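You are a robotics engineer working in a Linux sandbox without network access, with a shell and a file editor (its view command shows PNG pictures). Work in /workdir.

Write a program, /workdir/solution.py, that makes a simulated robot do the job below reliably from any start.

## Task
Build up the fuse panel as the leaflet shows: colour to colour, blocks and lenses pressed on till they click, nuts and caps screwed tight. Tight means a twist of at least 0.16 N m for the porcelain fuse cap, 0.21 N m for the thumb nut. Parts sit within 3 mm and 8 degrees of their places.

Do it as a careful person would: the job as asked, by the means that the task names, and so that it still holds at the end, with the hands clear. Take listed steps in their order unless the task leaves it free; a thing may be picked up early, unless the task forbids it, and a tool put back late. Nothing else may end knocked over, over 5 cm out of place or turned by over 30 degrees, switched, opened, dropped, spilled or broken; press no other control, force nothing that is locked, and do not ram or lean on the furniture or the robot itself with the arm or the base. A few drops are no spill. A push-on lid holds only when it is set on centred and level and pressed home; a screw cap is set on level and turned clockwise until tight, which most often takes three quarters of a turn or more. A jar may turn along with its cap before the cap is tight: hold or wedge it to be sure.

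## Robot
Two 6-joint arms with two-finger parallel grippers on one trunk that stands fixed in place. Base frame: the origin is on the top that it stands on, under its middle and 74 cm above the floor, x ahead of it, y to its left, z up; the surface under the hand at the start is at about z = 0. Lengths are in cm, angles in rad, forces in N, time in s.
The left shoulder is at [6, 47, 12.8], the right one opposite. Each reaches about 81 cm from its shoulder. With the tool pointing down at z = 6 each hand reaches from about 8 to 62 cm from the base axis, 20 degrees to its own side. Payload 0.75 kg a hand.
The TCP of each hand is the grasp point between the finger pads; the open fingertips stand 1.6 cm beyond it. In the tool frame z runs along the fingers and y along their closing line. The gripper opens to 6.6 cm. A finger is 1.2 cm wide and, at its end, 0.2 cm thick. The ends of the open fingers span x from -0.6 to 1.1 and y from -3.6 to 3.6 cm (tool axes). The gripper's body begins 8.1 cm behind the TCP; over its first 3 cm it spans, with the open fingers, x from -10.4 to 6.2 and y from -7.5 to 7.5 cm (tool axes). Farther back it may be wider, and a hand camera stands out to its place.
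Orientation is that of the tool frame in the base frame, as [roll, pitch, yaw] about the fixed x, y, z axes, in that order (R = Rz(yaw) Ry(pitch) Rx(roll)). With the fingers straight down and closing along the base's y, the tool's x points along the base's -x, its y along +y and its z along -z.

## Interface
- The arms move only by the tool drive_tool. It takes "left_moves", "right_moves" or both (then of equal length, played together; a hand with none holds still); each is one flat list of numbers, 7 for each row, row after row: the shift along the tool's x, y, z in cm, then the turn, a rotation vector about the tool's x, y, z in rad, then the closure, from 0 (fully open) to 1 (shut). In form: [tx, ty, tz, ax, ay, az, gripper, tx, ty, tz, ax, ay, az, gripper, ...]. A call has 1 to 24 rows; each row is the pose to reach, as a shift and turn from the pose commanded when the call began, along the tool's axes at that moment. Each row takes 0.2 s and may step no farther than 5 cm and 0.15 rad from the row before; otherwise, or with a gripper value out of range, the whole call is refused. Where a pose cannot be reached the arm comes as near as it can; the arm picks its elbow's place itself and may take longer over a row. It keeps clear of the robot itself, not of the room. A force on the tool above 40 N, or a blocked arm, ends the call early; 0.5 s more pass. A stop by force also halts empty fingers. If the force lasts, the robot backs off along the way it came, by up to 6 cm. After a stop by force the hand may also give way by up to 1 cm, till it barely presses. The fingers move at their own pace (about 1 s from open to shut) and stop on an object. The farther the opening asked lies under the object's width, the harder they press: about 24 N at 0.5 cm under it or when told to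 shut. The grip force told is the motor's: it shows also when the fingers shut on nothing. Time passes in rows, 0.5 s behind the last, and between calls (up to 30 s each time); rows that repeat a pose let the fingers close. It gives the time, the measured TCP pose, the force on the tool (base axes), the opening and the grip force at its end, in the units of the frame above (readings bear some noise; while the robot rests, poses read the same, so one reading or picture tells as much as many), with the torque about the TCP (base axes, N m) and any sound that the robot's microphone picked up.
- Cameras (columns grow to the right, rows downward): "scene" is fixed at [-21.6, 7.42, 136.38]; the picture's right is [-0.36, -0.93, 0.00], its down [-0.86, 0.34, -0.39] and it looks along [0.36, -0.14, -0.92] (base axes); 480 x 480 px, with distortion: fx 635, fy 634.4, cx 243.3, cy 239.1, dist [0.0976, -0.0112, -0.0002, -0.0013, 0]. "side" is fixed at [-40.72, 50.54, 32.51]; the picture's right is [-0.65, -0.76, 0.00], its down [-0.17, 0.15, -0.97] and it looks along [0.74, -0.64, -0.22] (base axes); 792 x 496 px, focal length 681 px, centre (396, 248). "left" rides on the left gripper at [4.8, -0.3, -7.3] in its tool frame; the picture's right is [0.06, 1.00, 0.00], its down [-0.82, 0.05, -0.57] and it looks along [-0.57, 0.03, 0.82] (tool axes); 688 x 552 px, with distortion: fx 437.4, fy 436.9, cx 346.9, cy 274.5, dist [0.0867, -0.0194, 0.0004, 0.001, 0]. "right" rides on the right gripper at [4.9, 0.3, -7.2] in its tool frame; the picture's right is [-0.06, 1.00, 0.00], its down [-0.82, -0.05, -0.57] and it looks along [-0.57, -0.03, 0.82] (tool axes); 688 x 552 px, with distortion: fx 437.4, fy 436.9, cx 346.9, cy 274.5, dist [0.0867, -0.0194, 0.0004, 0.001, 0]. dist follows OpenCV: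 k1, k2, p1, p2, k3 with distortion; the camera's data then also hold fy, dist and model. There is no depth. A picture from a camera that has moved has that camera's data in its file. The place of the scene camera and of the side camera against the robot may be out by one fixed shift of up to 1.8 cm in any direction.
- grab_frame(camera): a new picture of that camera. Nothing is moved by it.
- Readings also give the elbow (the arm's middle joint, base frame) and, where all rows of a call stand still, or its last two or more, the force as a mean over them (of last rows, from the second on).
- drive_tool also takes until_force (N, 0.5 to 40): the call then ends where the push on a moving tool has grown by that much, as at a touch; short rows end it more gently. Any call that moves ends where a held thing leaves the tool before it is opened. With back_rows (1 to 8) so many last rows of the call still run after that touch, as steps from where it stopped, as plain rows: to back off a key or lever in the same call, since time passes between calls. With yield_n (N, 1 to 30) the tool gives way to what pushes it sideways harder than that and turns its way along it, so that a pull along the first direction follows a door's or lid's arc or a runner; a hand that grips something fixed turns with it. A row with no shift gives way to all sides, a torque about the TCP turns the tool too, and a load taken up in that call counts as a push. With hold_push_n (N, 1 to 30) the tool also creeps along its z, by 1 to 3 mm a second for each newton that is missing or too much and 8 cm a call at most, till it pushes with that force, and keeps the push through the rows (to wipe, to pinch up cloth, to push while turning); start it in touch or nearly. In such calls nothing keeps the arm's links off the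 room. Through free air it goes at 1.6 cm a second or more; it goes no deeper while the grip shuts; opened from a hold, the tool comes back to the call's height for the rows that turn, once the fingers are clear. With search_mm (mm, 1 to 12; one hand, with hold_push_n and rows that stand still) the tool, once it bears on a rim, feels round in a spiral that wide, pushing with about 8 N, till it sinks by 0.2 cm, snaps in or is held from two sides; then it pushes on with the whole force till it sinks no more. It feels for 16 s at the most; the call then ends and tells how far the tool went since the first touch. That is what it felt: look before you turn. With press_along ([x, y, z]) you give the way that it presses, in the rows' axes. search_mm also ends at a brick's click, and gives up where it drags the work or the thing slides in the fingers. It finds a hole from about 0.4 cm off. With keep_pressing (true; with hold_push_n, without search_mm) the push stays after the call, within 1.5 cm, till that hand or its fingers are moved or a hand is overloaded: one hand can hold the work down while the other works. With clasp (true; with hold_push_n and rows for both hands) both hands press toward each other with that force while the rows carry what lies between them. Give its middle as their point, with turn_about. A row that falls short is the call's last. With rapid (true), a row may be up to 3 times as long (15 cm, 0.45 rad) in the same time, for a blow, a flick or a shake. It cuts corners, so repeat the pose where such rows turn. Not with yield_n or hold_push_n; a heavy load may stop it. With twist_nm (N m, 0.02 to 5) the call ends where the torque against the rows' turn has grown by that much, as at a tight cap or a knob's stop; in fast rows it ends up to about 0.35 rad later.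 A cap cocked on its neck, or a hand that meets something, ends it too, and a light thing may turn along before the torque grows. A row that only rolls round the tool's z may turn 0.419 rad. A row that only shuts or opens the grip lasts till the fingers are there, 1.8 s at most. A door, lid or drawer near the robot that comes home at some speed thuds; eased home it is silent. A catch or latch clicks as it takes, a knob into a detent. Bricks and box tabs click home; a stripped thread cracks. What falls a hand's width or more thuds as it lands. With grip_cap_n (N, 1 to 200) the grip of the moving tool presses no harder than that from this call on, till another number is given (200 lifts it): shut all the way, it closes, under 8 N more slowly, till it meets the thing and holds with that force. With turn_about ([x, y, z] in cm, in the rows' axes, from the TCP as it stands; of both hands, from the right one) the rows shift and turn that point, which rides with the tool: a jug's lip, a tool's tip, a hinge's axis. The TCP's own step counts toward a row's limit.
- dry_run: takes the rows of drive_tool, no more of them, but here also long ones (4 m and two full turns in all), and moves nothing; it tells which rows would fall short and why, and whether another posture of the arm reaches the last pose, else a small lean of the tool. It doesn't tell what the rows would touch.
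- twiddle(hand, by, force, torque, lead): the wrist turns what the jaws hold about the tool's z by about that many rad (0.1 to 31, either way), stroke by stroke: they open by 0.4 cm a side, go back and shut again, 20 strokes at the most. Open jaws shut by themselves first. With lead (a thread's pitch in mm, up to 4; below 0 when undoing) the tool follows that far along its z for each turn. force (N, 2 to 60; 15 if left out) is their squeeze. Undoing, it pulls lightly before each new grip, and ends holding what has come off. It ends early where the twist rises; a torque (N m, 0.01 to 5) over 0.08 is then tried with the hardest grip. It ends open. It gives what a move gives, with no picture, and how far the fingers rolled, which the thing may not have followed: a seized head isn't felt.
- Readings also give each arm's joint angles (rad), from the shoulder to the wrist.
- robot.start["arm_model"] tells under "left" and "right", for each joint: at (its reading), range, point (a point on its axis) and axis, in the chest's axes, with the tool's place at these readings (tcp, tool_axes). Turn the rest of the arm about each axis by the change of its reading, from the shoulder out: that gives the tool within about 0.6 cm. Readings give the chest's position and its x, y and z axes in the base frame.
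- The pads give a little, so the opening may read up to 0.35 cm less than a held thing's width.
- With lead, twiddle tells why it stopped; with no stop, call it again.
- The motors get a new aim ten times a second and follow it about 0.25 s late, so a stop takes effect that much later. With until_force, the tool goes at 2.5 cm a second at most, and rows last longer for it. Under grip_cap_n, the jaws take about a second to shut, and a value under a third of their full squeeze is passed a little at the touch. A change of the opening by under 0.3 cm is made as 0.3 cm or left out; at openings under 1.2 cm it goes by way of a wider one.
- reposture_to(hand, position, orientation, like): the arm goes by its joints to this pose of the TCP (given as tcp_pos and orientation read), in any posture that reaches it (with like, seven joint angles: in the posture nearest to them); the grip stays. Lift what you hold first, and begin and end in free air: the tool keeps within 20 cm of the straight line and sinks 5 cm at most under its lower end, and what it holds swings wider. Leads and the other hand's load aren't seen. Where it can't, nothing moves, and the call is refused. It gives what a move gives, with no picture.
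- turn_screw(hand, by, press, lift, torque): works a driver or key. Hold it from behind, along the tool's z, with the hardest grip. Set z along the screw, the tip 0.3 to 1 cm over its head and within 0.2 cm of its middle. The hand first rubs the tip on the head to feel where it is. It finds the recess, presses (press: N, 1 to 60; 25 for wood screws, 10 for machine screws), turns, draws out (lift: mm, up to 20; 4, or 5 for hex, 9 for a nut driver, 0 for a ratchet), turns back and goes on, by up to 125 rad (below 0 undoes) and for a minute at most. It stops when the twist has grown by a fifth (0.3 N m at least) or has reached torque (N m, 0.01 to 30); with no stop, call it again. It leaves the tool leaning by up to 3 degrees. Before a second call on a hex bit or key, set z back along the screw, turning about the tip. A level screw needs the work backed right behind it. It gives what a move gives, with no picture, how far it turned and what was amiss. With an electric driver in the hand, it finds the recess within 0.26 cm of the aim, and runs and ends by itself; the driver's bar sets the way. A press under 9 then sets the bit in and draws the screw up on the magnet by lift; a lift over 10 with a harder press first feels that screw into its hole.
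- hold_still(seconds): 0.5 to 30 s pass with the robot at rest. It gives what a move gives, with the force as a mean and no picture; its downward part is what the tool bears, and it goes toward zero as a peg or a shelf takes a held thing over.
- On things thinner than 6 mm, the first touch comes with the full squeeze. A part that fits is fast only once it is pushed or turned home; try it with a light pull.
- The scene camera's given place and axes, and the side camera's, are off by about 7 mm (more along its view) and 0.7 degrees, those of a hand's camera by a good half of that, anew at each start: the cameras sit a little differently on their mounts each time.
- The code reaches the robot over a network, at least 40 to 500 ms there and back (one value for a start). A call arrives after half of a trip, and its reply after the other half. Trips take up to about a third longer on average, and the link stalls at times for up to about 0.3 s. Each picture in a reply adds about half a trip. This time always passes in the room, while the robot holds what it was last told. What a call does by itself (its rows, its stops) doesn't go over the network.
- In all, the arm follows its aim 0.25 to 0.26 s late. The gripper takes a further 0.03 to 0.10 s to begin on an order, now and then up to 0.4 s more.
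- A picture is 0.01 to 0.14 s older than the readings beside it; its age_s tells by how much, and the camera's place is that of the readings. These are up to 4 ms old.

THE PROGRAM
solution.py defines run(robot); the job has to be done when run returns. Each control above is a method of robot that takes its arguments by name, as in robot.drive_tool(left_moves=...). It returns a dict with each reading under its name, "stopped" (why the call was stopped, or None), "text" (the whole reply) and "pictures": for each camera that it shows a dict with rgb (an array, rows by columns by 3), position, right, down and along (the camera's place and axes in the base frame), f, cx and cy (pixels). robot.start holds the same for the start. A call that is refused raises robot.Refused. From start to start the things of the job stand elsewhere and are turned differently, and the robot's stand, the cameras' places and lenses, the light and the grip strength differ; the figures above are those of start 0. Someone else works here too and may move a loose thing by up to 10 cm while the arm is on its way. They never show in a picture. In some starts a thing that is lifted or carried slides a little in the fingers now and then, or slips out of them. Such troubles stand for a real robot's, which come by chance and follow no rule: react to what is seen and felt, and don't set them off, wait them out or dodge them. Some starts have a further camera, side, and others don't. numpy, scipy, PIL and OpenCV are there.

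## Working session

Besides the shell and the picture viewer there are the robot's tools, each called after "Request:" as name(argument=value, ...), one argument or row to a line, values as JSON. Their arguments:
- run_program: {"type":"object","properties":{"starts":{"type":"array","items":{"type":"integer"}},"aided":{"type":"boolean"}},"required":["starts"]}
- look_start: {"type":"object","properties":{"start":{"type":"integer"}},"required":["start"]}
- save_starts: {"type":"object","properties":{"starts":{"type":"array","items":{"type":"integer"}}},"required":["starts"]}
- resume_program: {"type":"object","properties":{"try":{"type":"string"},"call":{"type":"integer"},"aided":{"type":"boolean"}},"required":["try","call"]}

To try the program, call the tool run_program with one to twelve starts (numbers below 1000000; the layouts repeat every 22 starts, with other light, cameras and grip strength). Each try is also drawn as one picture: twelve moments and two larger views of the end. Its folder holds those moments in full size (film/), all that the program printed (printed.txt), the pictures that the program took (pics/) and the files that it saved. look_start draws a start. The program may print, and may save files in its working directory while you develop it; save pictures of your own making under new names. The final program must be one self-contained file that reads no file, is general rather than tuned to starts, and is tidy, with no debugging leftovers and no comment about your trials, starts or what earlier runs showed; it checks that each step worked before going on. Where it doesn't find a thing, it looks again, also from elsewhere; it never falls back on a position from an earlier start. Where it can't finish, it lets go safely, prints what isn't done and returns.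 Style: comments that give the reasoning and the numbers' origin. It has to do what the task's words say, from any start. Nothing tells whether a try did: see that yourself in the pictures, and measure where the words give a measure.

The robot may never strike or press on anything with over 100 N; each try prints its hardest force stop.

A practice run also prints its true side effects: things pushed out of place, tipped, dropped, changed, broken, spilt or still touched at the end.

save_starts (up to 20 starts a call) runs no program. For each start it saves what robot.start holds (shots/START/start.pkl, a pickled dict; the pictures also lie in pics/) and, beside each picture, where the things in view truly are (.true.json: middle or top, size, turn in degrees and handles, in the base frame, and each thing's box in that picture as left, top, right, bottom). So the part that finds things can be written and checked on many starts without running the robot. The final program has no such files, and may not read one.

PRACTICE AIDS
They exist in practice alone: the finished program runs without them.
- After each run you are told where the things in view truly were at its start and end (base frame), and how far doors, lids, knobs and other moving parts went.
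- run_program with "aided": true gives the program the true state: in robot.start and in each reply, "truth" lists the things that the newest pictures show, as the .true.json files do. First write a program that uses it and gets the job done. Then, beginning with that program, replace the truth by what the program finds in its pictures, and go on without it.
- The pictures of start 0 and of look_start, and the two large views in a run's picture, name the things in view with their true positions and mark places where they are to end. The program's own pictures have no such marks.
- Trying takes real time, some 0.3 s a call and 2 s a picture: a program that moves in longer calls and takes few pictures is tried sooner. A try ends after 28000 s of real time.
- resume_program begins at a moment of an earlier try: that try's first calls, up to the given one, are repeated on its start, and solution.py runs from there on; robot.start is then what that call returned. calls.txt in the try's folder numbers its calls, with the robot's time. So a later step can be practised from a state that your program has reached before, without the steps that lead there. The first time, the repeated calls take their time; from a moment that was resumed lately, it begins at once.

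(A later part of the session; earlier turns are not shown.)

```bash
cd /workdir/src; cat s6_scene* s7_motion*
```

```text
# ------------------------------------------------------------------- scene
# What stands on the table is kept as a list of known things, and as a map of
# the places where the table was seen and where something else was.

CELL, CORNER, GRID = .25, np.array([-20., -75.]), (380, 560)
GRID_X, GRID_Y = np.mgrid[:GRID[0], :GRID[1]].astype(np.float32) * CELL + CORNER[:, None, None]
BASE_RADIUS = 9.75
# The robot's guard against meeting itself keeps each hand out of a dome over its arm's base.
DOME_HEIGHT, DOME_RADIUS = 5.5, 10.6
CLUTTER = 7.        # assumed height of anything unknown that is not the leaflet


def cells(points):
    index = np.clip((points[..., :2] - CORNER) / CELL + .5, 0, np.array(GRID) - 1).astype(int)
    return index[..., 0], index[..., 1]


def round_kernel(radius):
    return cv2.getStructuringElement(cv2.MORPH_ELLIPSE, (2 * round(radius / CELL) + 1,) * 2)


def morph(mask, operation, radius):
    return cv2.morphologyEx(mask.astype(np.uint8), operation, round_kernel(radius)) > 0


def robot_hulls():
    """The trunk's foot, its mast, which leans backward, and the arms' bases and shoulders."""
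    hulls = [lathe([(5., 6.)]), lathe([(3.4, 11.)])]
    hulls += [lathe([(2.3, 19 + 2.2 * back)], -back) for back in range(0, 20, 2)]
    for x, y, _ in SHOULDERS.values():
        hulls += [lathe([(radius, top)], x, y)
                  for radius, top in ((BASE_RADIUS, 8.5), (7, 12.5), (4.5, 16))]
    return hulls


class Scene:
    def __init__(self):
        self.panel = None
        self.built = []         # parts in place, with poses in the panel's frame
        self.loose = []
        self.missed = set()     # the sorts of part, as (kind, colour), that had to be searched for
        self.failed_grips = []  # tool poses at which a part could not be picked up or set down
        # How many views showed each cell as table, as a known thing, as paper, as anything else.
        self.votes = np.zeros((4, *GRID), np.int16)

    def hulls(self, without=None):
        """The convex pieces of all known things, as points in the base frame."""
        things = [(part.model, part.pose) for part in self.loose if part is not without]
        things += [] if self.panel is None else [(panel_model(self.built), self.panel)]
        return [apply(T, shape.points) for model, T in things for shape in model]

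    def covered(self, view, least_score):
        """The pixels that the panel and the well-matched parts account for."""
        mask = np.zeros(view.size[::-1], bool)
        for part in self.loose:
            if part.score > least_score or part.kind == 'cover':
                mask |= silhouette(view, part.points)
        if self.panel is not None:
            points = np.concatenate([shape.points for shape in panel_model(self.built)])
            mask |= silhouette(view, apply(self.panel, points))
        return mask

    def overlapping(self, part):
        return [other for other in self.loose
                if cv2.intersectConvexConvex(part.footprint, other.footprint)[0] > .2]

    def add(self, part, overruling=False):
        """Take a part into the list, unless a better reading of the same thing is there."""
        rivals = self.overlapping(part)
        if part.kind != 'cover' and any(rival.kind == 'cover' for rival in rivals):
            return
        best = part if overruling else max([part] + rivals, key=lambda rival: rival.trust)
        if best.kind in TOP_MARKS:
            best = with_top(best, sum(rival.top * round(rival.pose[:3, 2] @ best.pose[:3, 2])
                                      for rival in [part] + rivals))
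        self.loose = [other for other in self.loose if other not in rivals] + [best]

    def identify(self, view, colour, middle):
        return identify(view, colour, middle, tumbled=('ring', colour) in self.missed)

    def look_for_cover(self, view):
        found = find_plate(view, part_model('cover', 'grey'), PLATE, ON_TABLE)
        if found is not None:
            cover = Part('cover', 'grey', found.pose, found.quality,
                         norm(found.pose[:3, 3] - view.camera[:3, 3]))
            covers = [part for part in self.loose if part.kind == 'cover']
            self.loose = [part for part in self.loose if part not in covers]
            self.loose.append(max([cover] + covers, key=lambda part: part.trust))

    def look_for_parts(self, view):
        self.loose = [part for part in self.loose if not vanished(view, part)]
        for colour in SEEDS:
            # A block is read again and again, since few views show its screws.
            covered = self.covered(view, .75)
            for block in self.loose:
                if block.kind == 'block' and block.top < 2:
                    covered &= ~silhouette(view, block.points)
            for middle in patches(view, colour, 3. if colour == 'white' else .4):
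                if not covered[int(middle[1]), int(middle[0])] and on_open_table(view, middle):
                    part = self.identify(view, colour, middle)
                    if part is not None and part.score > .55:
                        self.add(part)

    def stray_patches(self, view, kind, colour, plate):
        """The patches on or beside a plate, panel or cover, that may be a part of this sort."""
        things = [(bare_panel(), self.panel)]
        things += [(part.model, self.panel @ part.pose) for part in self.built]
        things += [(part.model, part.pose) for part in self.loose if part.kind != kind]
        own = np.zeros(view.size[::-1], np.uint8)
        for model, T in things:
            for shape in model:
                if shape.colour.endswith(colour):
                    own |= silhouette(view, apply(T, shape.points))
        view = copy(view)
        near = silhouette(view, apply(plate, box(0, 0, BOARD[0] + 5, BOARD[1] + 5, 0, BULB_TOP)))
        view.hidden = view.hidden | ~near | (cv2.dilate(own, np.ones((11, 11), np.uint8)) > 0)
        return patches(view, colour, .7)

    def chart(self, view):
        """Enter what the view shows on the table into the map."""
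        known = cv2.dilate(self.covered(view, .6).astype(np.uint8), np.ones((15, 15), np.uint8))
        table = cv2.erode(view.shows('table').astype(np.uint8), np.ones((3, 3), np.uint8))
        kinds = np.select([view.hidden, table > 0, known > 0, view.shows('white')], [0, 1, 2, 3], 4)
        seen = apply(inv(view.camera), np.stack([GRID_X, GRID_Y, 0 * GRID_X], -1))
        uv = view.pixels(seen).astype(np.float32)
        kinds = cv2.remap(kinds.astype(np.uint8), uv[..., 0], uv[..., 1], cv2.INTER_NEAREST)
        kinds[(seen[..., 2] < 5) | (norm(seen, axis=2) > 62)] = 0
        self.votes += kinds == np.arange(1, 5)[:, None, None]

    def observe(self, view):
        self.look_for_parts(view)
        self.chart(view)

    def unknown_heights(self):
        table, known, paper, other = self.votes
        unseen = self.votes.sum(0) == 0
        free = morph(table > 0, cv2.MORPH_OPEN, .5) | (known > paper + other)
        doubt = morph(~free, cv2.MORPH_OPEN, .5)
        # The leaflet stands at the far side, 26 cm high, and leans back by about 20 degrees.
        leaflet = doubt & (GRID_X > 42) & ((paper > other) | unseen & (GRID_X > 45))
        leaflet = morph(morph(leaflet, cv2.MORPH_CLOSE, 3), cv2.MORPH_OPEN, 2.5) & doubt
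        slope = np.minimum(np.cumsum(leaflet, axis=0) * CELL * 3, 27)
        return np.maximum(slope, CLUTTER * doubt).astype(np.float32)

    def known_heights(self, without=None):
        heights = np.zeros(GRID, np.float32)
        for points in sorted(self.hulls(without) + robot_hulls(), key=lambda p: p[:, 2].max()):
            corners = np.round((points[:, 1::-1] - CORNER[::-1]) / CELL * 16).astype(np.int32)
            cv2.fillConvexPoly(heights, cv2.convexHull(corners), points[:, 2].max(), shift=4)
        return heights


# ------------------------------------------------------------------ motion
# The arm is a cloud of points that has to stay above a map of heights. So
# the way straight up from a free pose is always free.

PAD, TIP = .37, 1.6         # the middle of the fingertips' edge, in the tool's x and z


def lattice(x, y, z, step):
    ticks = [np.linspace(low, high, int((high - low) / step) + 2) for low, high in (x, y, z)]
    return np.stack(np.meshgrid(*ticks), -1).reshape(-1, 3)


@lru_cache(maxsize=None)
def hand_points(opening):
    """Points of the fingers, and of the rest of the hand, in the tool's frame."""
    fingers = [[x, side * (opening / 2 + out * (.13 + .46 * back)), TIP - back]
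               for back in (0, .6, 1.3, 2.1, 3, 4, 5) for side in (-1, 1) for out in (0, 1)
               for x in np.linspace(-.13 - .36 * back, .87 + .2 * back, 3)]
    half = opening / 2 + 4.3
    body = [lattice((-3, 2.6), (-half, half), (-8, -4.2), 2.4),     # the fingers' carriages
            lattice((-3.2, 3.2), (-7.7, 7.7), (-11, -8), 3.1),      # their rail
            lattice((3, 6.4), (-1.6, 1.6), (-10, -6.8), 3.5),       # the camera
            lattice((-10.4, -3), (-2.5, 2.5), (-14, -9.3), 2.6),    # a bracket opposite
            lattice((-3.5, 3.5), (-3.5, 3.5), (-23, -13), 3.6)]     # the wrist
    return np.array(fingers), np.concatenate(body)


def arm_points(arm, q, opening):
    """The same in the base frame, with the forearm's underside."""
    elbow, wrist, _, tool = links(arm.shoulder, q)
    fingers, body = hand_points(round(opening, 1))
    forearm = np.linspace(wrist, elbow, 7)[:, None] + 3 * (np.array([X, -X, Y, -Y]) - Z)
    return apply(tool, fingers), np.r_[apply(tool, body), forearm.reshape(-1, 3)]


def sunk(points, heights):
    """How far the points reach into the heights; below 0 if they are clear."""
    return (heights[cells(points)] - points[:, 2]).max()


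def attitude(heading, tilt=0., lean=0.):
    """A tool's rotation. Tilt swings the fingers toward the heading and lowers the camera."""
    return rot_z(heading) @ rot_y(-tilt) @ rot_x(lean) @ DOWN


def outward(arm, point):
    """The level direction from the arm's shoulder to a point."""
    way = (point - arm.shoulder) * [1, 1, 0]
    return way / norm(way)


def bearing(arm, point):
    return np.arctan2(*outward(arm, point)[1::-1])


class Terrain:
    """The heights of all things, widened by several margins."""

    def __init__(self, scene, without=None):
        known, unknown = scene.known_heights(without), scene.unknown_heights()
        self.known = known
        self.close = cv2.dilate(known, round_kernel(.25))
        self.near = cv2.dilate(known, round_kernel(.75))
        self.unknown = cv2.dilate(unknown, round_kernel(.5))
        self.wide = cv2.dilate(np.maximum(known, unknown), round_kernel(1.5))
        free = (np.maximum(known, unknown) == 0).astype(np.uint8)
        self.room = cv2.distanceTransform(free, cv2.DIST_L2, 5) * CELL

    def blocked(self, arm, T, opening):
        """Whether a pose is out of reach, or well inside a known thing."""
        q = arm.solve(T)
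        return q is None or sunk(np.concatenate(arm_points(arm, q, opening)), self.known) > .3

    def cost(self, arm, T, opening):
        """How awkward a pose is: under 1 is good, infinite is out of reach or in a known thing."""
        q = arm.solve(T)
        if q is None or arm.leeway(q).min() < .05:      # some is kept for corrections
            return np.inf
        fingers, body = arm_points(arm, q, opening)
        if sunk(fingers, self.close) > -.1 or sunk(body, self.near) > -.6:
            return np.inf
        from_dome = norm(body - [*arm.shoulder[:2], DOME_HEIGHT], axis=1).min() - DOME_RADIUS
        return ((np.maximum(1 - arm.leeway(q) / .4, 0) ** 2).sum() * 2.5
                + np.clip(.8 - from_dome, 0, 1) * 6
                + min(max(sunk(fingers, self.near), 0), 1.5)
                + min(max(sunk(body, self.wide) + 1.5, 0), 4) * .5
                + max(sunk(np.r_[fingers, body], self.unknown), 0) * 2)

    def free_roll(self, arm, T):
        """The widest range of the last joint through which the hand can turn at this pose."""
        q = inverse(arm.shoulder, T)
        angles = np.linspace(JOINT_LOW[5] + .15, JOINT_HIGH[5] - .15, 58) + arm.offset[5]
        bodies = [arm_points(arm, np.r_[q[:5], angle], 5.)[1] for angle in angles]
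        free = [max(sunk(body, self.near) + .6, sunk(body, self.unknown)) < 0 for body in bodies]
        runs = [[angle for angle, _ in run]
                for ok, run in groupby(zip(angles, free), lambda entry: entry[1]) if ok]
        widest = max(runs, key=len, default=arm.posture[5] + np.array([-.5, .5]))
        return widest[0], widest[-1]

    def danger(self, arm, path, load):
        """How much of a joint path passes within 1.5 cm of something, or lower than a cap is tall.

        A part may have been moved to any place that was seen free.
        """
        total = 0.
        for q in path:
            points = np.concatenate([*arm_points(arm, q, arm.width),
                                     apply(forward(arm.shoulder, q), load)])
            total += np.clip(max(sunk(points, self.wide) + 1.5, 6.3 - points[:, 2].min()), 0, 4)
        return total

    def route(self, arm, goal, load=np.zeros((0, 3))):
        """A joint path up, across and down to the goal that keeps clear, or most nearly so."""
        def ascent(q, height):
            path, T = [q], forward(arm.shoulder, q)
            # Where the arm cannot rise straight, it draws toward the middle of its reach.
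            way = outward(arm, T[:3, 3]) * np.sign(35 - norm((T[:3, 3] - arm.shoulder)[:2]))
            while T[2, 3] < height - .01:
                rise = min(1.5, height - T[2, 3]) * Z
                steps = (shift(*rise + aside * way) @ T for aside in (0, .5, 1, 2))
                T = next((step for step in steps if arm.solve(step) is not None), None)
                if T is None:
                    break
                path.append(arm.solve(T))
            return path

        def between(a, b):
            return list(np.linspace(a, b, int(2 * arm.strides([a, (a + b) / 2, b]).sum()) + 2)[1:])

        if arm.solve(goal) is None:
            raise Trouble(f'the {arm.hand} arm cannot reach that far')
        options = []
        for detour, height in product(range(5), (0, 8, 10.5, 13, 16, 20, 25)):
            up, down = ascent(arm.posture, height), ascent(arm.solve(goal), height)
            stops = [up[-1], down[-1]]
            if detour:
                middle = forward(arm.shoulder, np.mean(stops, axis=0))
                inward = -outward(arm, middle[:3, 3])
                aside = (8 * inward, 8 * X, 16 * inward, 15 * X)[detour - 1]
                stops.insert(1, arm.solve(shift(*aside) @ middle))
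                if stops[1] is None:
                    continue
            across = [q for a, b in zip(stops, stops[1:]) for q in between(a, b)]
            danger = self.danger(arm, [up[-1]] + across, load)
            options.append((danger + .02 * len(options), up[1:] + across + down[-2::-1]))
            if danger == 0:
                break
        return min(options, key=lambda option: option[0])[1]

    def viewpoint(self, arm, aim, distance, heading, tilt=0., lean=0.):
        """A roomy tool pose, near the attitude wished for, from which the camera faces aim."""
        options = sorted(product(np.arange(-3, 3.1, .25), (0, .25, .5), (.42, .6, .8), (0, 5, 10)),
                         key=lambda o: abs(o[0]) + 3 * o[1] + 3 * o[2] + .15 * o[3])
        for turn, more_tilt, angle, farther in options:
            # The fingers hide what lies more than 0.8 rad from their direction.
            R = attitude(heading + turn, tilt + more_tilt, lean)
            sight = R @ [-np.sin(angle), 0, np.cos(angle)]
            T = pose(R, aim - (distance + farther) * sight - R @ arm.mount[:3, 3])
            if (self.cost(arm, T, FULL_WIDTH) < 1.2 and norm((T[:3, 3] - arm.shoulder)[:2]) > 20
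                    and sunk(np.concatenate(arm_points(arm, arm.solve(T), FULL_WIDTH)),
                             self.wide) < -2):
                return T
        return None


# ---------------------------------------------------------------- planning
# A part is built in by the right hand, from straight above. One that lies on
# its side, or beyond that hand's reach, is first set down again: picked with
# the hand tilted one way and set down with it tilted the other way, it makes
# a quarter turn.

# The fingertips' height above a part's underside while it is built in: low
# enough for a firm hold, high enough to clear the panel when the part is home.
BUILD_GRIPS = {'block': 1., 'ring': 1.15, 'cartridge': 3., 'nut': .4, 'lens': .6, 'cap': 3.6,
               'cover': .6}
HEADINGS = np.radians(np.arange(0, 360, 15))
QUARTER = np.pi / 2
REGRIP_COST = 4.

# tool: the pose that holds the part. held: the part's pose in the tool's frame.
# span: its width between the fingers. back: how far short the hand stops to look at it.
Grip = namedtuple('Grip', 'arm tool held span opening back')
# target: the part as it is to be set down, or None if it can be built in.
Move = namedtuple('Move', 'cost grip target')


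def grip_at(arm, part, tool):
    """The grip at a tool pose, shifted so that the part lies midway between the fingers."""
    span = KINDS['cover'].width
    if part.kind != 'cover':
        across = apply(inv(tool), part.points)[:, 1]
        span, tool = np.ptp(across), tool @ shift(y=(across.min() + across.max()) / 2)
    back = (part.points[:, 2].max() - apply(tool, TIP * Z)[2] + 1.5) / -tool[2, 2]
    return Grip(arm, tool, inv(tool) @ part.pose, span, min(span + 1.8, FULL_WIDTH),
                np.clip(back, 4, 6.5))


def closing_headings(part):
    """The tool's headings at which the fingers meet two opposite sides of the part."""
    level = [axis for axis in part.pose[:3, :3].T if abs(axis[2]) < .5]
    if part.kind != 'block':
        if abs(part.pose[2, 2]) > .9:
            return HEADINGS
        level = [part.pose[:3, 2], np.cross(Z, part.pose[:3, 2])]
    return [np.arctan2(axis[1], axis[0]) + flip for axis in level for flip in (0, np.pi)]


def turns_to_upright(R):
    return round(angle_between(R[:3, 2], Z) / QUARTER)


class Planner:
    def __init__(self, scene, arms, part):
        self.left, self.right = arms['left'], arms['right']
        self.terrain = Terrain(scene, without=part)
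        self.panel, self.failed_grips = scene.panel, scene.failed_grips

    def grip_cost(self, grip):
        cost = self.terrain.cost(grip.arm, grip.tool, grip.opening)
        for step in (shift(z=-grip.back), shift(z=-grip.back / 2)):
            if cost < np.inf:
                cost = max(cost, self.terrain.cost(grip.arm, grip.tool @ step, grip.opening))
        liftable = cost < np.inf and grip.arm.solve(shift(z=5) @ grip.tool) is not None
        failures = sum(norm(difference(grip.tool, tool) * [1, 1, 1, 6, 6, 6]) < 2.5
                       for tool in self.failed_grips)
        return cost + 2 * failures if liftable else np.inf

    def to_build(self, part):
        """The best grip for building the part in from where it is."""
        if not part.upright or norm((part.waist - self.right.shoulder)[:2]) > 60:
            return None
        point = apply(part.pose, [0, RIB_Y * (part.kind == 'cover'), BUILD_GRIPS[part.kind]])
        headings = HEADINGS
        if part.kind in ('block', 'cover'):
            headings = yaw_of(part.pose) + QUARTER * (part.kind == 'block') + np.array([0, np.pi])
        moves = []
        for heading in headings:
            R = attitude(heading)
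            grip = grip_at(self.right, part, pose(R, point - R @ [PAD, 0, TIP]))
            cost = self.grip_cost(grip) + .1 * abs(wrap(heading - bearing(self.right, point)))
            if part.kind == 'cover':
                on_panel = self.panel @ shift(z=SPACER_TOP + 4) @ inv(grip.held)
                cost += self.terrain.cost(self.right, on_panel, 1.)
            moves.append(Move(cost, grip, None))
        return cheapest(moves)

    def to_free(self, part):
        """The best grip for taking a part out of a tight spot, and a roomy place for it."""
        moves = []
        for arm, R in product((self.left, self.right), map(attitude, closing_headings(part))):
            alongs = (0, -1, 1) if np.ptp(part.points @ R[:, 0]) > 4 else (0, -.4, .4)
            for along, depth, room in product(alongs, (.6, .2, -.2, -.5), (1.8, .8)):
                tool = pose(R, part.waist - R @ [PAD + along, 0, TIP - depth])
                grip = grip_at(arm, part, tool)
                grip = grip._replace(opening=min(grip.span + room, FULL_WIDTH))
                insecure = 2 * abs(along) / max(alongs) - 2 * depth - .5 * room + .2 * grip.span
                moves.append(Move(self.grip_cost(grip) + insecure, grip, None))
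        move = cheapest(moves)
        target = move and next(self.set_downs(part, move.grip, 0, False), None)
        return target and move._replace(target=target[1])

    def picks(self, part, turns_left):
        """Ways to pick the part for setting it down again: (cost, grip, turn), the best first."""
        best = {}
        for arm, heading, turn in product((self.left, self.right), closing_headings(part),
                                          (0, QUARTER, -QUARTER)):
            turned = rot(-turn * attitude(heading)[:, 1]) @ part.pose[:3, :3]
            if turns_to_upright(turned) > min(turns_left, turns_to_upright(part.pose) - bool(turn)):
                continue
            waists = [part.waist[2], part.resting(turned, 0, 0).waist[2]]
            tilts = -np.sign(turn) * np.arange(35, 56, 5) if turn else np.arange(-48, 49, 12)
            for tilt in np.radians(tilts):
                # The fingertips' lower corner stays 0.3 cm above the table at both ends.
                both = np.array([tilt, tilt + turn])
                depth = ((waists - .5 * abs(np.sin(both)) - .3) / np.cos(both)).min()
                R = attitude(heading, tilt)
                tool = pose(R, part.waist - R @ [PAD, 0, TIP - np.clip(depth, .22, 1)])
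                if arm.solve(tool) is None:
                    continue
                grip = grip_at(arm, part, tool)
                cost = self.grip_cost(grip) + (0 if turn else 1.5 * abs(tilt))
                cost += 3.5 * max(grip.span - 4.8, 0)       # little room is left beside the fingers
                key = arm.hand, turn, tilt, round(grip.span)
                if cost < best.get(key, (np.inf,))[0]:
                    best[key] = cost, grip, turn
        return sorted(best.values(), key=lambda pick: pick[0])

    def spots(self, part, arm, last):
        """Free places that the arm reaches, as (cost, x, y), the best first."""
        x, y, room = GRID_X[::10, ::10], GRID_Y[::10, ::10], self.terrain.room[::10, ::10]
        own, right = (np.hypot(x - a.shoulder[0], y - a.shoulder[1]) for a in (arm, self.right))
        way = np.hypot(x - part.waist[0], y - part.waist[1])
        cost = (.25 * np.maximum(8 - room, 0) + .015 * way
                + .1 * np.maximum(own - 52, 0) + .1 * np.maximum(26 - own, 0)
                + (.12 if last else .03) * np.maximum(right - 50, 0))
        good = (room > KINDS[part.kind].height / 2 + 2) & (own < 67) & (own > 18) & (x > 2)
        if last:
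            good &= right < 57
        return sorted(zip(cost[good], x[good], y[good]))[:45]

    def set_downs(self, part, grip, turn, last):
        """Ways to set the picked part down, as (cost, the part as it then stands)."""
        turned = part.resting(rot(-turn * grip.tool[:3, 1]) @ part.pose[:3, :3], 0, 0)
        for spot_cost, x, y in self.spots(part, grip.arm, last):
            options = []
            for heading in HEADINGS[::2]:
                target = pose(rot_z(heading), (x, y, 0)) @ turned.pose
                cost = self.grip_cost(grip._replace(tool=target @ inv(grip.held)))
                if cost < 8:
                    options.append((spot_cost + cost, replace(part, pose=target)))
            options.sort(key=lambda option: option[0])
            yield from options[:1 if turned.upright and part.kind != 'block' else None]

    def search(self, part, regrips):
        """The first move of a good plan with so many set-downs, with the whole plan's cost."""
        if regrips == 0:
            return self.to_build(part)
        best = None
        for pick_cost, grip, turn in self.picks(part, regrips - 1)[:8]:
            if best is not None and best.cost < pick_cost + 2:
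                break
            options = sorted(islice(self.set_downs(part, grip, turn, regrips == 1), 16),
                             key=lambda option: option[0])
            plans = ((cost, target, self.search(target, regrips - 1)) for cost, target in options)
            for cost, target, rest in islice((plan for plan in plans if plan[2]), 4 // regrips):
                best = cheapest([best, Move(pick_cost + cost + rest.cost, grip, target)])
        return best

    def plan(self, part):
        best = None
        for regrips in range(1 if part.kind == 'cover' else 4):
            if best is not None and best.cost < REGRIP_COST * regrips + 2:
                break
            move = self.search(part, regrips)
            best = cheapest([best, move and move._replace(cost=move.cost + REGRIP_COST * regrips)])
        if best is None and part.kind != 'cover':
            move = self.to_free(part)
            best = move and move._replace(cost=move.cost + REGRIP_COST * 4)
        return best


def cheapest(moves):
    return min((move for move in moves if move is not None and move.cost < np.inf),
               key=lambda move: move.cost, default=None)
```

```bash
cd /workdir/src; cat s8_handling*
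```

```text
# ---------------------------------------------------------------- handling

# Where each arm looks to see its share of the table.
SURVEY = {'right': [(46, -48), (26, -52), (26, -34), (47, -30), (46, -12), (27, -16), (10, -31),
                    (9, -14), (16, 1), (33, 3)],
          'left': [(52, 24), (52, 6), (36, -6), (36, 10), (36, 26), (20, 24), (20, 8), (18, -8),
                   (6, 14), (6, 28)]}
# The pads fix a held part's y and its turns about x and z; the rest may slide.
IN_HAND = (.15, .03, .15, .012, .04, .015)
SURE = .68      # true parts score more from close by, other things less

# What a hand holds: the part as it stood, the grip, and the part in the tool's frame.
Load = namedtuple('Load', 'part grip held')


def in_air(model, foot=-99.):
    """A part's shapes as they show from close by, with nothing hidden above the height foot."""
    brass = all(shape.colour.endswith(('brass', 'black')) for shape in model)
    return [shape._replace(foot=foot, colour='polished' if brass else shape.colour)
            for shape in model]


def in_hand(view, held, behind='table'):
    """The held part with its pose in the tool's frame fitted to the view."""
    model, drawing = in_air(held.model), dict(camera=view.arm.mount, behind=behind)
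    stayed = fit(view, model, held.pose, IN_HAND, (20, 10, 4), spacing=4, **drawing)
    # It slides downward, if at all: that is along the fingers unless the hand is tilted.
    aside = .15 if view.tool[2, 2] < -.98 else .8
    start = scan(view, model, held.pose, np.array([aside, 0, 1.3, 0, .3, 0]), **drawing)
    slid = fit(view, model, held.pose, (aside, .03, .8, .012, .3, .015), (10, 6, 4), start=start,
               spacing=4, **drawing)
    found = slid if slid.quality > stayed.quality + .08 else stayed
    return replace(held, pose=found.pose, score=found.quality)


def screened(view, held):
    """The pixels that the fingers and the held part hide; the cover's holes can be seen through."""
    labels = paint(view, held.model, inv(view.arm.mount) @ held.pose)[0]
    solid = [not (s.layer == 1 and s.colour in ('any', 'table')) for s in held.model] + [False]
    return view.hidden | (cv2.dilate(np.uint8(solid)[labels], np.ones((11, 11), np.uint8)) > 0)


class Handler:
    """Finds things on the table, and picks them up and sets them down."""

    def __init__(self, robot):
        self.robot = robot
        self.arms = {hand: Arm(robot, hand) for hand in ('right', 'left')}
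        self.scene = Scene()
        self.random = np.random.default_rng(0)
        self.load = None

    def park(self, arm):
        side = np.sign(arm.shoulder[1])
        rest = pose(attitude(-.3 * side), (30, 42 * side, 26))
        if norm(arm.tool[:3, 3] - rest[:3, 3]) > 6:
            arm.follow(Terrain(self.scene).route(arm, rest))

    def travel(self, arm, goal):
        """Take the arm to a pose, with the other one out of its way."""
        for other in self.arms.values():
            if other is not arm:
                self.park(other)
        terrain = Terrain(self.scene)
        if self.load is None:
            arm.follow(terrain.route(arm, goal))
        else:
            arm.follow(terrain.route(arm, goal, self.load.held.points[::4]), speed=.65)
        if norm(difference(arm.tool, goal) * [1, 1, 1, 15, 15, 15]) > 2:
            raise Trouble(f'the {arm.hand} hand did not get where it was sent')

    def look_at(self, arm, aim, distance, turn=0., tilt=0., lean=0.):
        """A view of a point, or None if there is no roomy pose for it."""
        aim = np.r_[aim, 0.][:3]
        T = Terrain(self.scene).viewpoint(arm, aim, distance, bearing(arm, aim) + turn, tilt, lean)
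        if T is None:
            return None
        self.travel(arm, T)
        if arm.opening < FULL_WIDTH:        # shut fingers hide half of the picture
            arm.set_opening(FULL_WIDTH)
        return arm.look()

    def sweep(self, arm, turn):
        views = [self.look_at(arm, aim, 34, turn * (-1) ** i)
                 for i, aim in enumerate(SURVEY[arm.hand])]
        return [view for view in views if view is not None]

    def sight_panel(self, arm, panel):
        """Look at the panel from a dozen postures, which tell the joints' errors apart."""
        model, views = bare_panel(), []
        nearest, spread = (19, .42) if arm.hand == 'right' else (24, .3)
        for k in range(24):
            aim = panel[:3, 3] + [*self.random.uniform(-3, 3, 2), 2]
            view = self.look_at(arm, aim, nearest + self.random.uniform(0, 9),
                                (k % 12 - 5.5) * spread, *self.random.uniform(-.4, .4, 2))
            if view is None:
                continue
            views.append(view)
            found = find_plate(view, model, 2.5, ROUGHLY) or fit(
                view, model, panel, ROUGHLY,
                start=scan(view, model, panel, np.array([3.5, 3.5, 0, 0, 0, .12])))
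            if found.quality > .62 and found.count > 100:
                arm.note_panel(view, found)
            if k >= 11 and len(arm.sightings) >= 10:
                break
        if len(arm.sightings) < 4:
            raise Trouble(f'the {arm.hand} camera does not see the panel well')
        return views

    def survey(self):
        """Calibrate both arms on the panel, and find all that stands on the table."""
        views, panel = [], None
        for arm in self.arms.values():
            own = []
            for turn in (.5, -.9):
                own += self.sweep(arm, turn)
                arm.gain = white_balance(own)
                for view in own:
                    view.refresh()
                if panel is None:
                    fits = (find_plate(view, bare_panel(), 2.5, ROUGHLY) for view in own)
                    best = max(filter(None, fits), default=None,
                               key=lambda found: found.quality * found.count)
                    panel = best and level(best.pose)
                if panel is not None:
                    break
            else:
                raise Trouble('the panel is nowhere to be seen')
            own += self.sight_panel(arm, panel)
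            arm.fingers = arm.find_fingers(own)
            panel = calibrate([a for a in self.arms.values() if a.fingers], panel)
            views += own
        self.scene.panel = panel
        for view in views:
            view.refresh()
            self.scene.look_for_cover(view)
        for view in views * 2:      # the second round drops what later views disprove
            self.scene.look_for_parts(view)
        for view in views:
            self.scene.chart(view)

    def candidates(self, kind, colour, least_score=SURE):
        return [part for part in self.scene.loose
                if (part.kind, part.colour) == (kind, colour) and part.score > least_score]

    def search(self, kind, colour, places):
        """Look at places on the table until one more part of this sort is known."""
        known = len(self.candidates(kind, colour))
        self.scene.missed.add((kind, colour))
        for place in places:
            arms = sorted(self.arms.values(), key=lambda arm: norm(arm.shoulder[:2] - place[:2]))
            views = (self.look_at(arm, place[:2], 26, self.random.uniform(-1, 1)) for arm in arms)
            view = next(filter(None, views), None)
            if view is not None:
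                if kind == 'cover':
                    self.scene.look_for_cover(view)
                self.scene.observe(view)
            if len(self.candidates(kind, colour)) > known:
                return

    def search_round(self, part, place):
        """Look for a part that has gone from a place: it may have rolled, or have been moved."""
        self.search(part.kind, part.colour, [place[:2], *lathe([(10, 0)], *place[:2], sides=5)])

    def choose(self, kind, colour):
        """The part of this sort that is easiest to get at, and the next move for it."""
        for searched in (False, True):
            plans = [(part, Planner(self.scene, self.arms, part).plan(part))
                     for part in self.candidates(kind, colour)]
            plans = [plan for plan in plans if plan[1] is not None]
            if plans:
                return min(plans, key=lambda plan: plan[1].cost)
            if not searched:
                doubtful = [part.waist for part in self.candidates(kind, colour, 0.)]
                self.search(kind, colour, doubtful + list(np.array(sum(SURVEY.values(), []))))
        raise Trouble(f'no {colour} {kind} is to be had')

    def inspect(self, arm, part):
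        """Read the part afresh from close by; None if it is not there."""
        view = arm.look()
        if part.kind == 'cover':
            found = fit(view, part.model, level(part.pose), ON_TABLE)
            readings = [replace(part, pose=found.pose, score=found.quality, distance=15.)]
        else:
            readings = [measure(view, part, (24, 10, 4))]
            if readings[0].score < .85:
                readings += [self.scene.identify(view, part.colour, middle)
                             for middle in patches(view, part.colour)
                             if norm(view.ground(middle, part.waist[2]) - part.waist) < 3]
        best = max(filter(None, readings), key=lambda reading: reading.trust)
        # A side in shade matches poorly; at the very place of the last reading that bears it out.
        if best is readings[0] and best.score > .48 and norm(best.waist - part.waist) < .35:
            best.score = max(best.score, (best.score + part.score) / 2)
        if best.score > .6:
            self.scene.add(best, overruling=True)
        self.scene.loose = [other for other in self.scene.loose if other is not part]
        self.scene.observe(view)
        alike = set(self.scene.overlapping(best)) & set(self.candidates(part.kind, part.colour))
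        return next(iter(alike), None)

    def refit(self, view, behind='table'):
        """Measure where the load now sits in the fingers."""
        self.load = self.load._replace(held=in_hand(view, self.load.held, behind))
        return self.load.held

    def look_ahead(self, part, move, checked):
        """Look at one more thing that a move relies on; False if all are checked.

        Things may have been moved to where a tilted hand's body comes low, or
        to where the part is to be set down.
        """
        arm, wishes = move.grip.arm, []
        if part.kind == 'block' and part.top < 1.5:
            across = np.arctan2(*part.pose[1::-1, 2]) - bearing(arm, part.waist)
            wishes.append((part.waist, 22, wrap(2 * across) / 2, .3))
        tools = [move.grip.tool] * int(move.grip.tool[2, 2] > -.97)
        tools += [move.target.pose @ inv(move.grip.held)] if move.target else []
        for tool in tools:
            points = np.concatenate(arm_points(arm, arm.solve(tool), move.grip.opening))
            low = points[points[:, 2] < 6.5] * [1, 1, 0]
            wishes.append(((low.min(0) + low.max(0)) / 2, 30))
        for aim, distance, *attitudes in wishes:
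            if all(norm(aim - other) > 5 or distance != far for other, far in checked):
                checked.append((aim, distance))
                view = self.look_at(arm, aim, distance, *attitudes)
                if view is not None:
                    self.scene.observe(view)
                return True
        return False

    def approach(self, grip):
        """Bring the open fingers round a part, stopping at anything in their way."""
        arm, tool = grip.arm, grip.tool
        # The fingers must be in line with the part before they get down to it.
        aside = abs(apply(inv(tool) @ arm.tool, TIP * Z)[1])
        if aside + .5 > (grip.opening - grip.span) / 2:
            arm.settle(tool @ shift(z=.7 - grip.back), TIP * Z, .1, 3)
        for goal, speed in ((tool @ shift(z=-1.2), .5), (tool, .25)):
            if not arm.slide(goal, speed, until_force=14) and norm((arm.tool - tool)[:3, 3]) > .6:
                raise Trouble(f'something is in the way of the {arm.hand} hand')
        for _ in range(2):
            arm.settle(tool, TIP * Z, .12, 3)
            if norm(apply(arm.tool, TIP * Z) - apply(tool, TIP * Z)) < .7:
                return
        raise Trouble(f'the {arm.hand} hand does not get to its part')

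    def pick(self, part, grip):
        """Pick the part up; False if things are not as planned."""
        arm = grip.arm
        arm.opening = grip.opening
        self.scene.failed_grips.append(grip.tool)       # until it has worked
        self.travel(arm, grip.tool @ shift(z=-grip.back))
        known = len(self.candidates(part.kind, part.colour))
        seen = self.inspect(arm, part)
        if len(self.candidates(part.kind, part.colour)) < known:
            self.search_round(part, part.waist)
            return False
        change = seen and motion_between(part, seen)
        if change is None or norm(seen.waist - part.waist) > 1.2:
            return False
        grip = grip._replace(tool=change @ grip.tool)
        if Terrain(self.scene, without=seen).blocked(arm, grip.tool, grip.opening):
            return False
        self.approach(grip)
        if not self.grasp(replace(seen, pose=change @ part.pose), grip):
            self.inspect(arm, seen)
            return False
        self.scene.loose.remove(seen)
        self.scene.failed_grips.pop()
        arm.slide(shift(z=3.5) @ grip.tool)
        self.refit(arm.look())
        return True

    def grasp(self, part, grip, tolerance=.4):
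        """Shut the fingers on the part; if the width is not its own, let go and draw back."""
        arm = grip.arm
        arm.set_opening(0)
        if abs(arm.width + .1 - grip.span) > tolerance:     # the pads give by about 0.1 cm
            arm.set_opening(grip.opening)
            arm.slide(grip.tool @ shift(z=-grip.back))
            return False
        held = replace(part, pose=grip.held.copy())
        held.pose[[0, 2], 3] = (inv(arm.tool) @ part.pose)[[0, 2], 3]
        self.load = Load(part, grip, held)
        return True

    def put_down(self, target):
        grip = self.load.grip
        arm, planned = grip.arm, target.pose @ inv(grip.held)
        self.scene.failed_grips.append(planned)         # until it has worked
        self.travel(arm, shift(z=3) @ planned)
        self.scene.failed_grips.pop()
        held = self.refit(arm.look())
        tool = target.pose @ inv(held.pose)
        if arm.solve(tool) is None:
            tool = planned
        if arm.slide(shift(z=.8) @ tool, until_force=14):
            arm.slide(shift(z=-.15) @ tool, .2, until_force=7)
        waist = apply(arm.tool, held.waist)
        standing = target.resting(target.pose[:3, :3], *waist[:2])
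        arm.set_opening(grip.opening)
        self.load = None
        self.scene.loose.append(standing)
        arm.slide(planned @ shift(z=-grip.back), .4)
        if self.inspect(arm, standing) is None:
            self.search_round(standing, waist)

    def fetch(self, kind, colour):
        """Get a part of this sort into the right hand, held as it is built in."""
        checked = []
        for _ in range(8):
            part, move = self.choose(kind, colour)
            while self.look_ahead(part, move, checked):
                part, move = self.choose(kind, colour)
            if self.pick(part, move.grip):
                if move.target is None:
                    return
                self.put_down(move.target)
        raise Trouble(f'the {colour} {kind} could not be picked up')

    def empty_hands(self):
        """After a mishap, put back what is still held, or look for it where it fell."""
        if self.load is None:
            return
        part, grip, _ = self.load
        arm = grip.arm
        arm.drive([np.eye(4)])
        if arm.width > grip.span - .6:
            self.put_down(part)
        else:
            self.load = None
            self.search_round(part, arm.tool[:3, 3])


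def motion_between(part, seen):
    """The shift and turn on the table from one reading of a part to another, if they are alike."""
    turn, alike = 0., part.pose[:3, 2] @ seen.pose[:3, 2]
    either_way = seen.kind in TOP_MARKS and not seen.top
    if (abs(alike) if either_way else alike) < np.cos(.3):
        return None
    if part.kind in ('block', 'cover') or abs(part.pose[2, 2]) < .9:
        axis = 2 if abs(part.pose[2, 2]) < .9 else 0
        turn = np.arctan2(*seen.pose[1::-1, axis]) - np.arctan2(*part.pose[1::-1, axis])
        turn = wrap(2 * turn) / 2
    return pose(rot_z(turn), seen.waist) @ shift(*-part.waist) if abs(turn) < .3 else None
```

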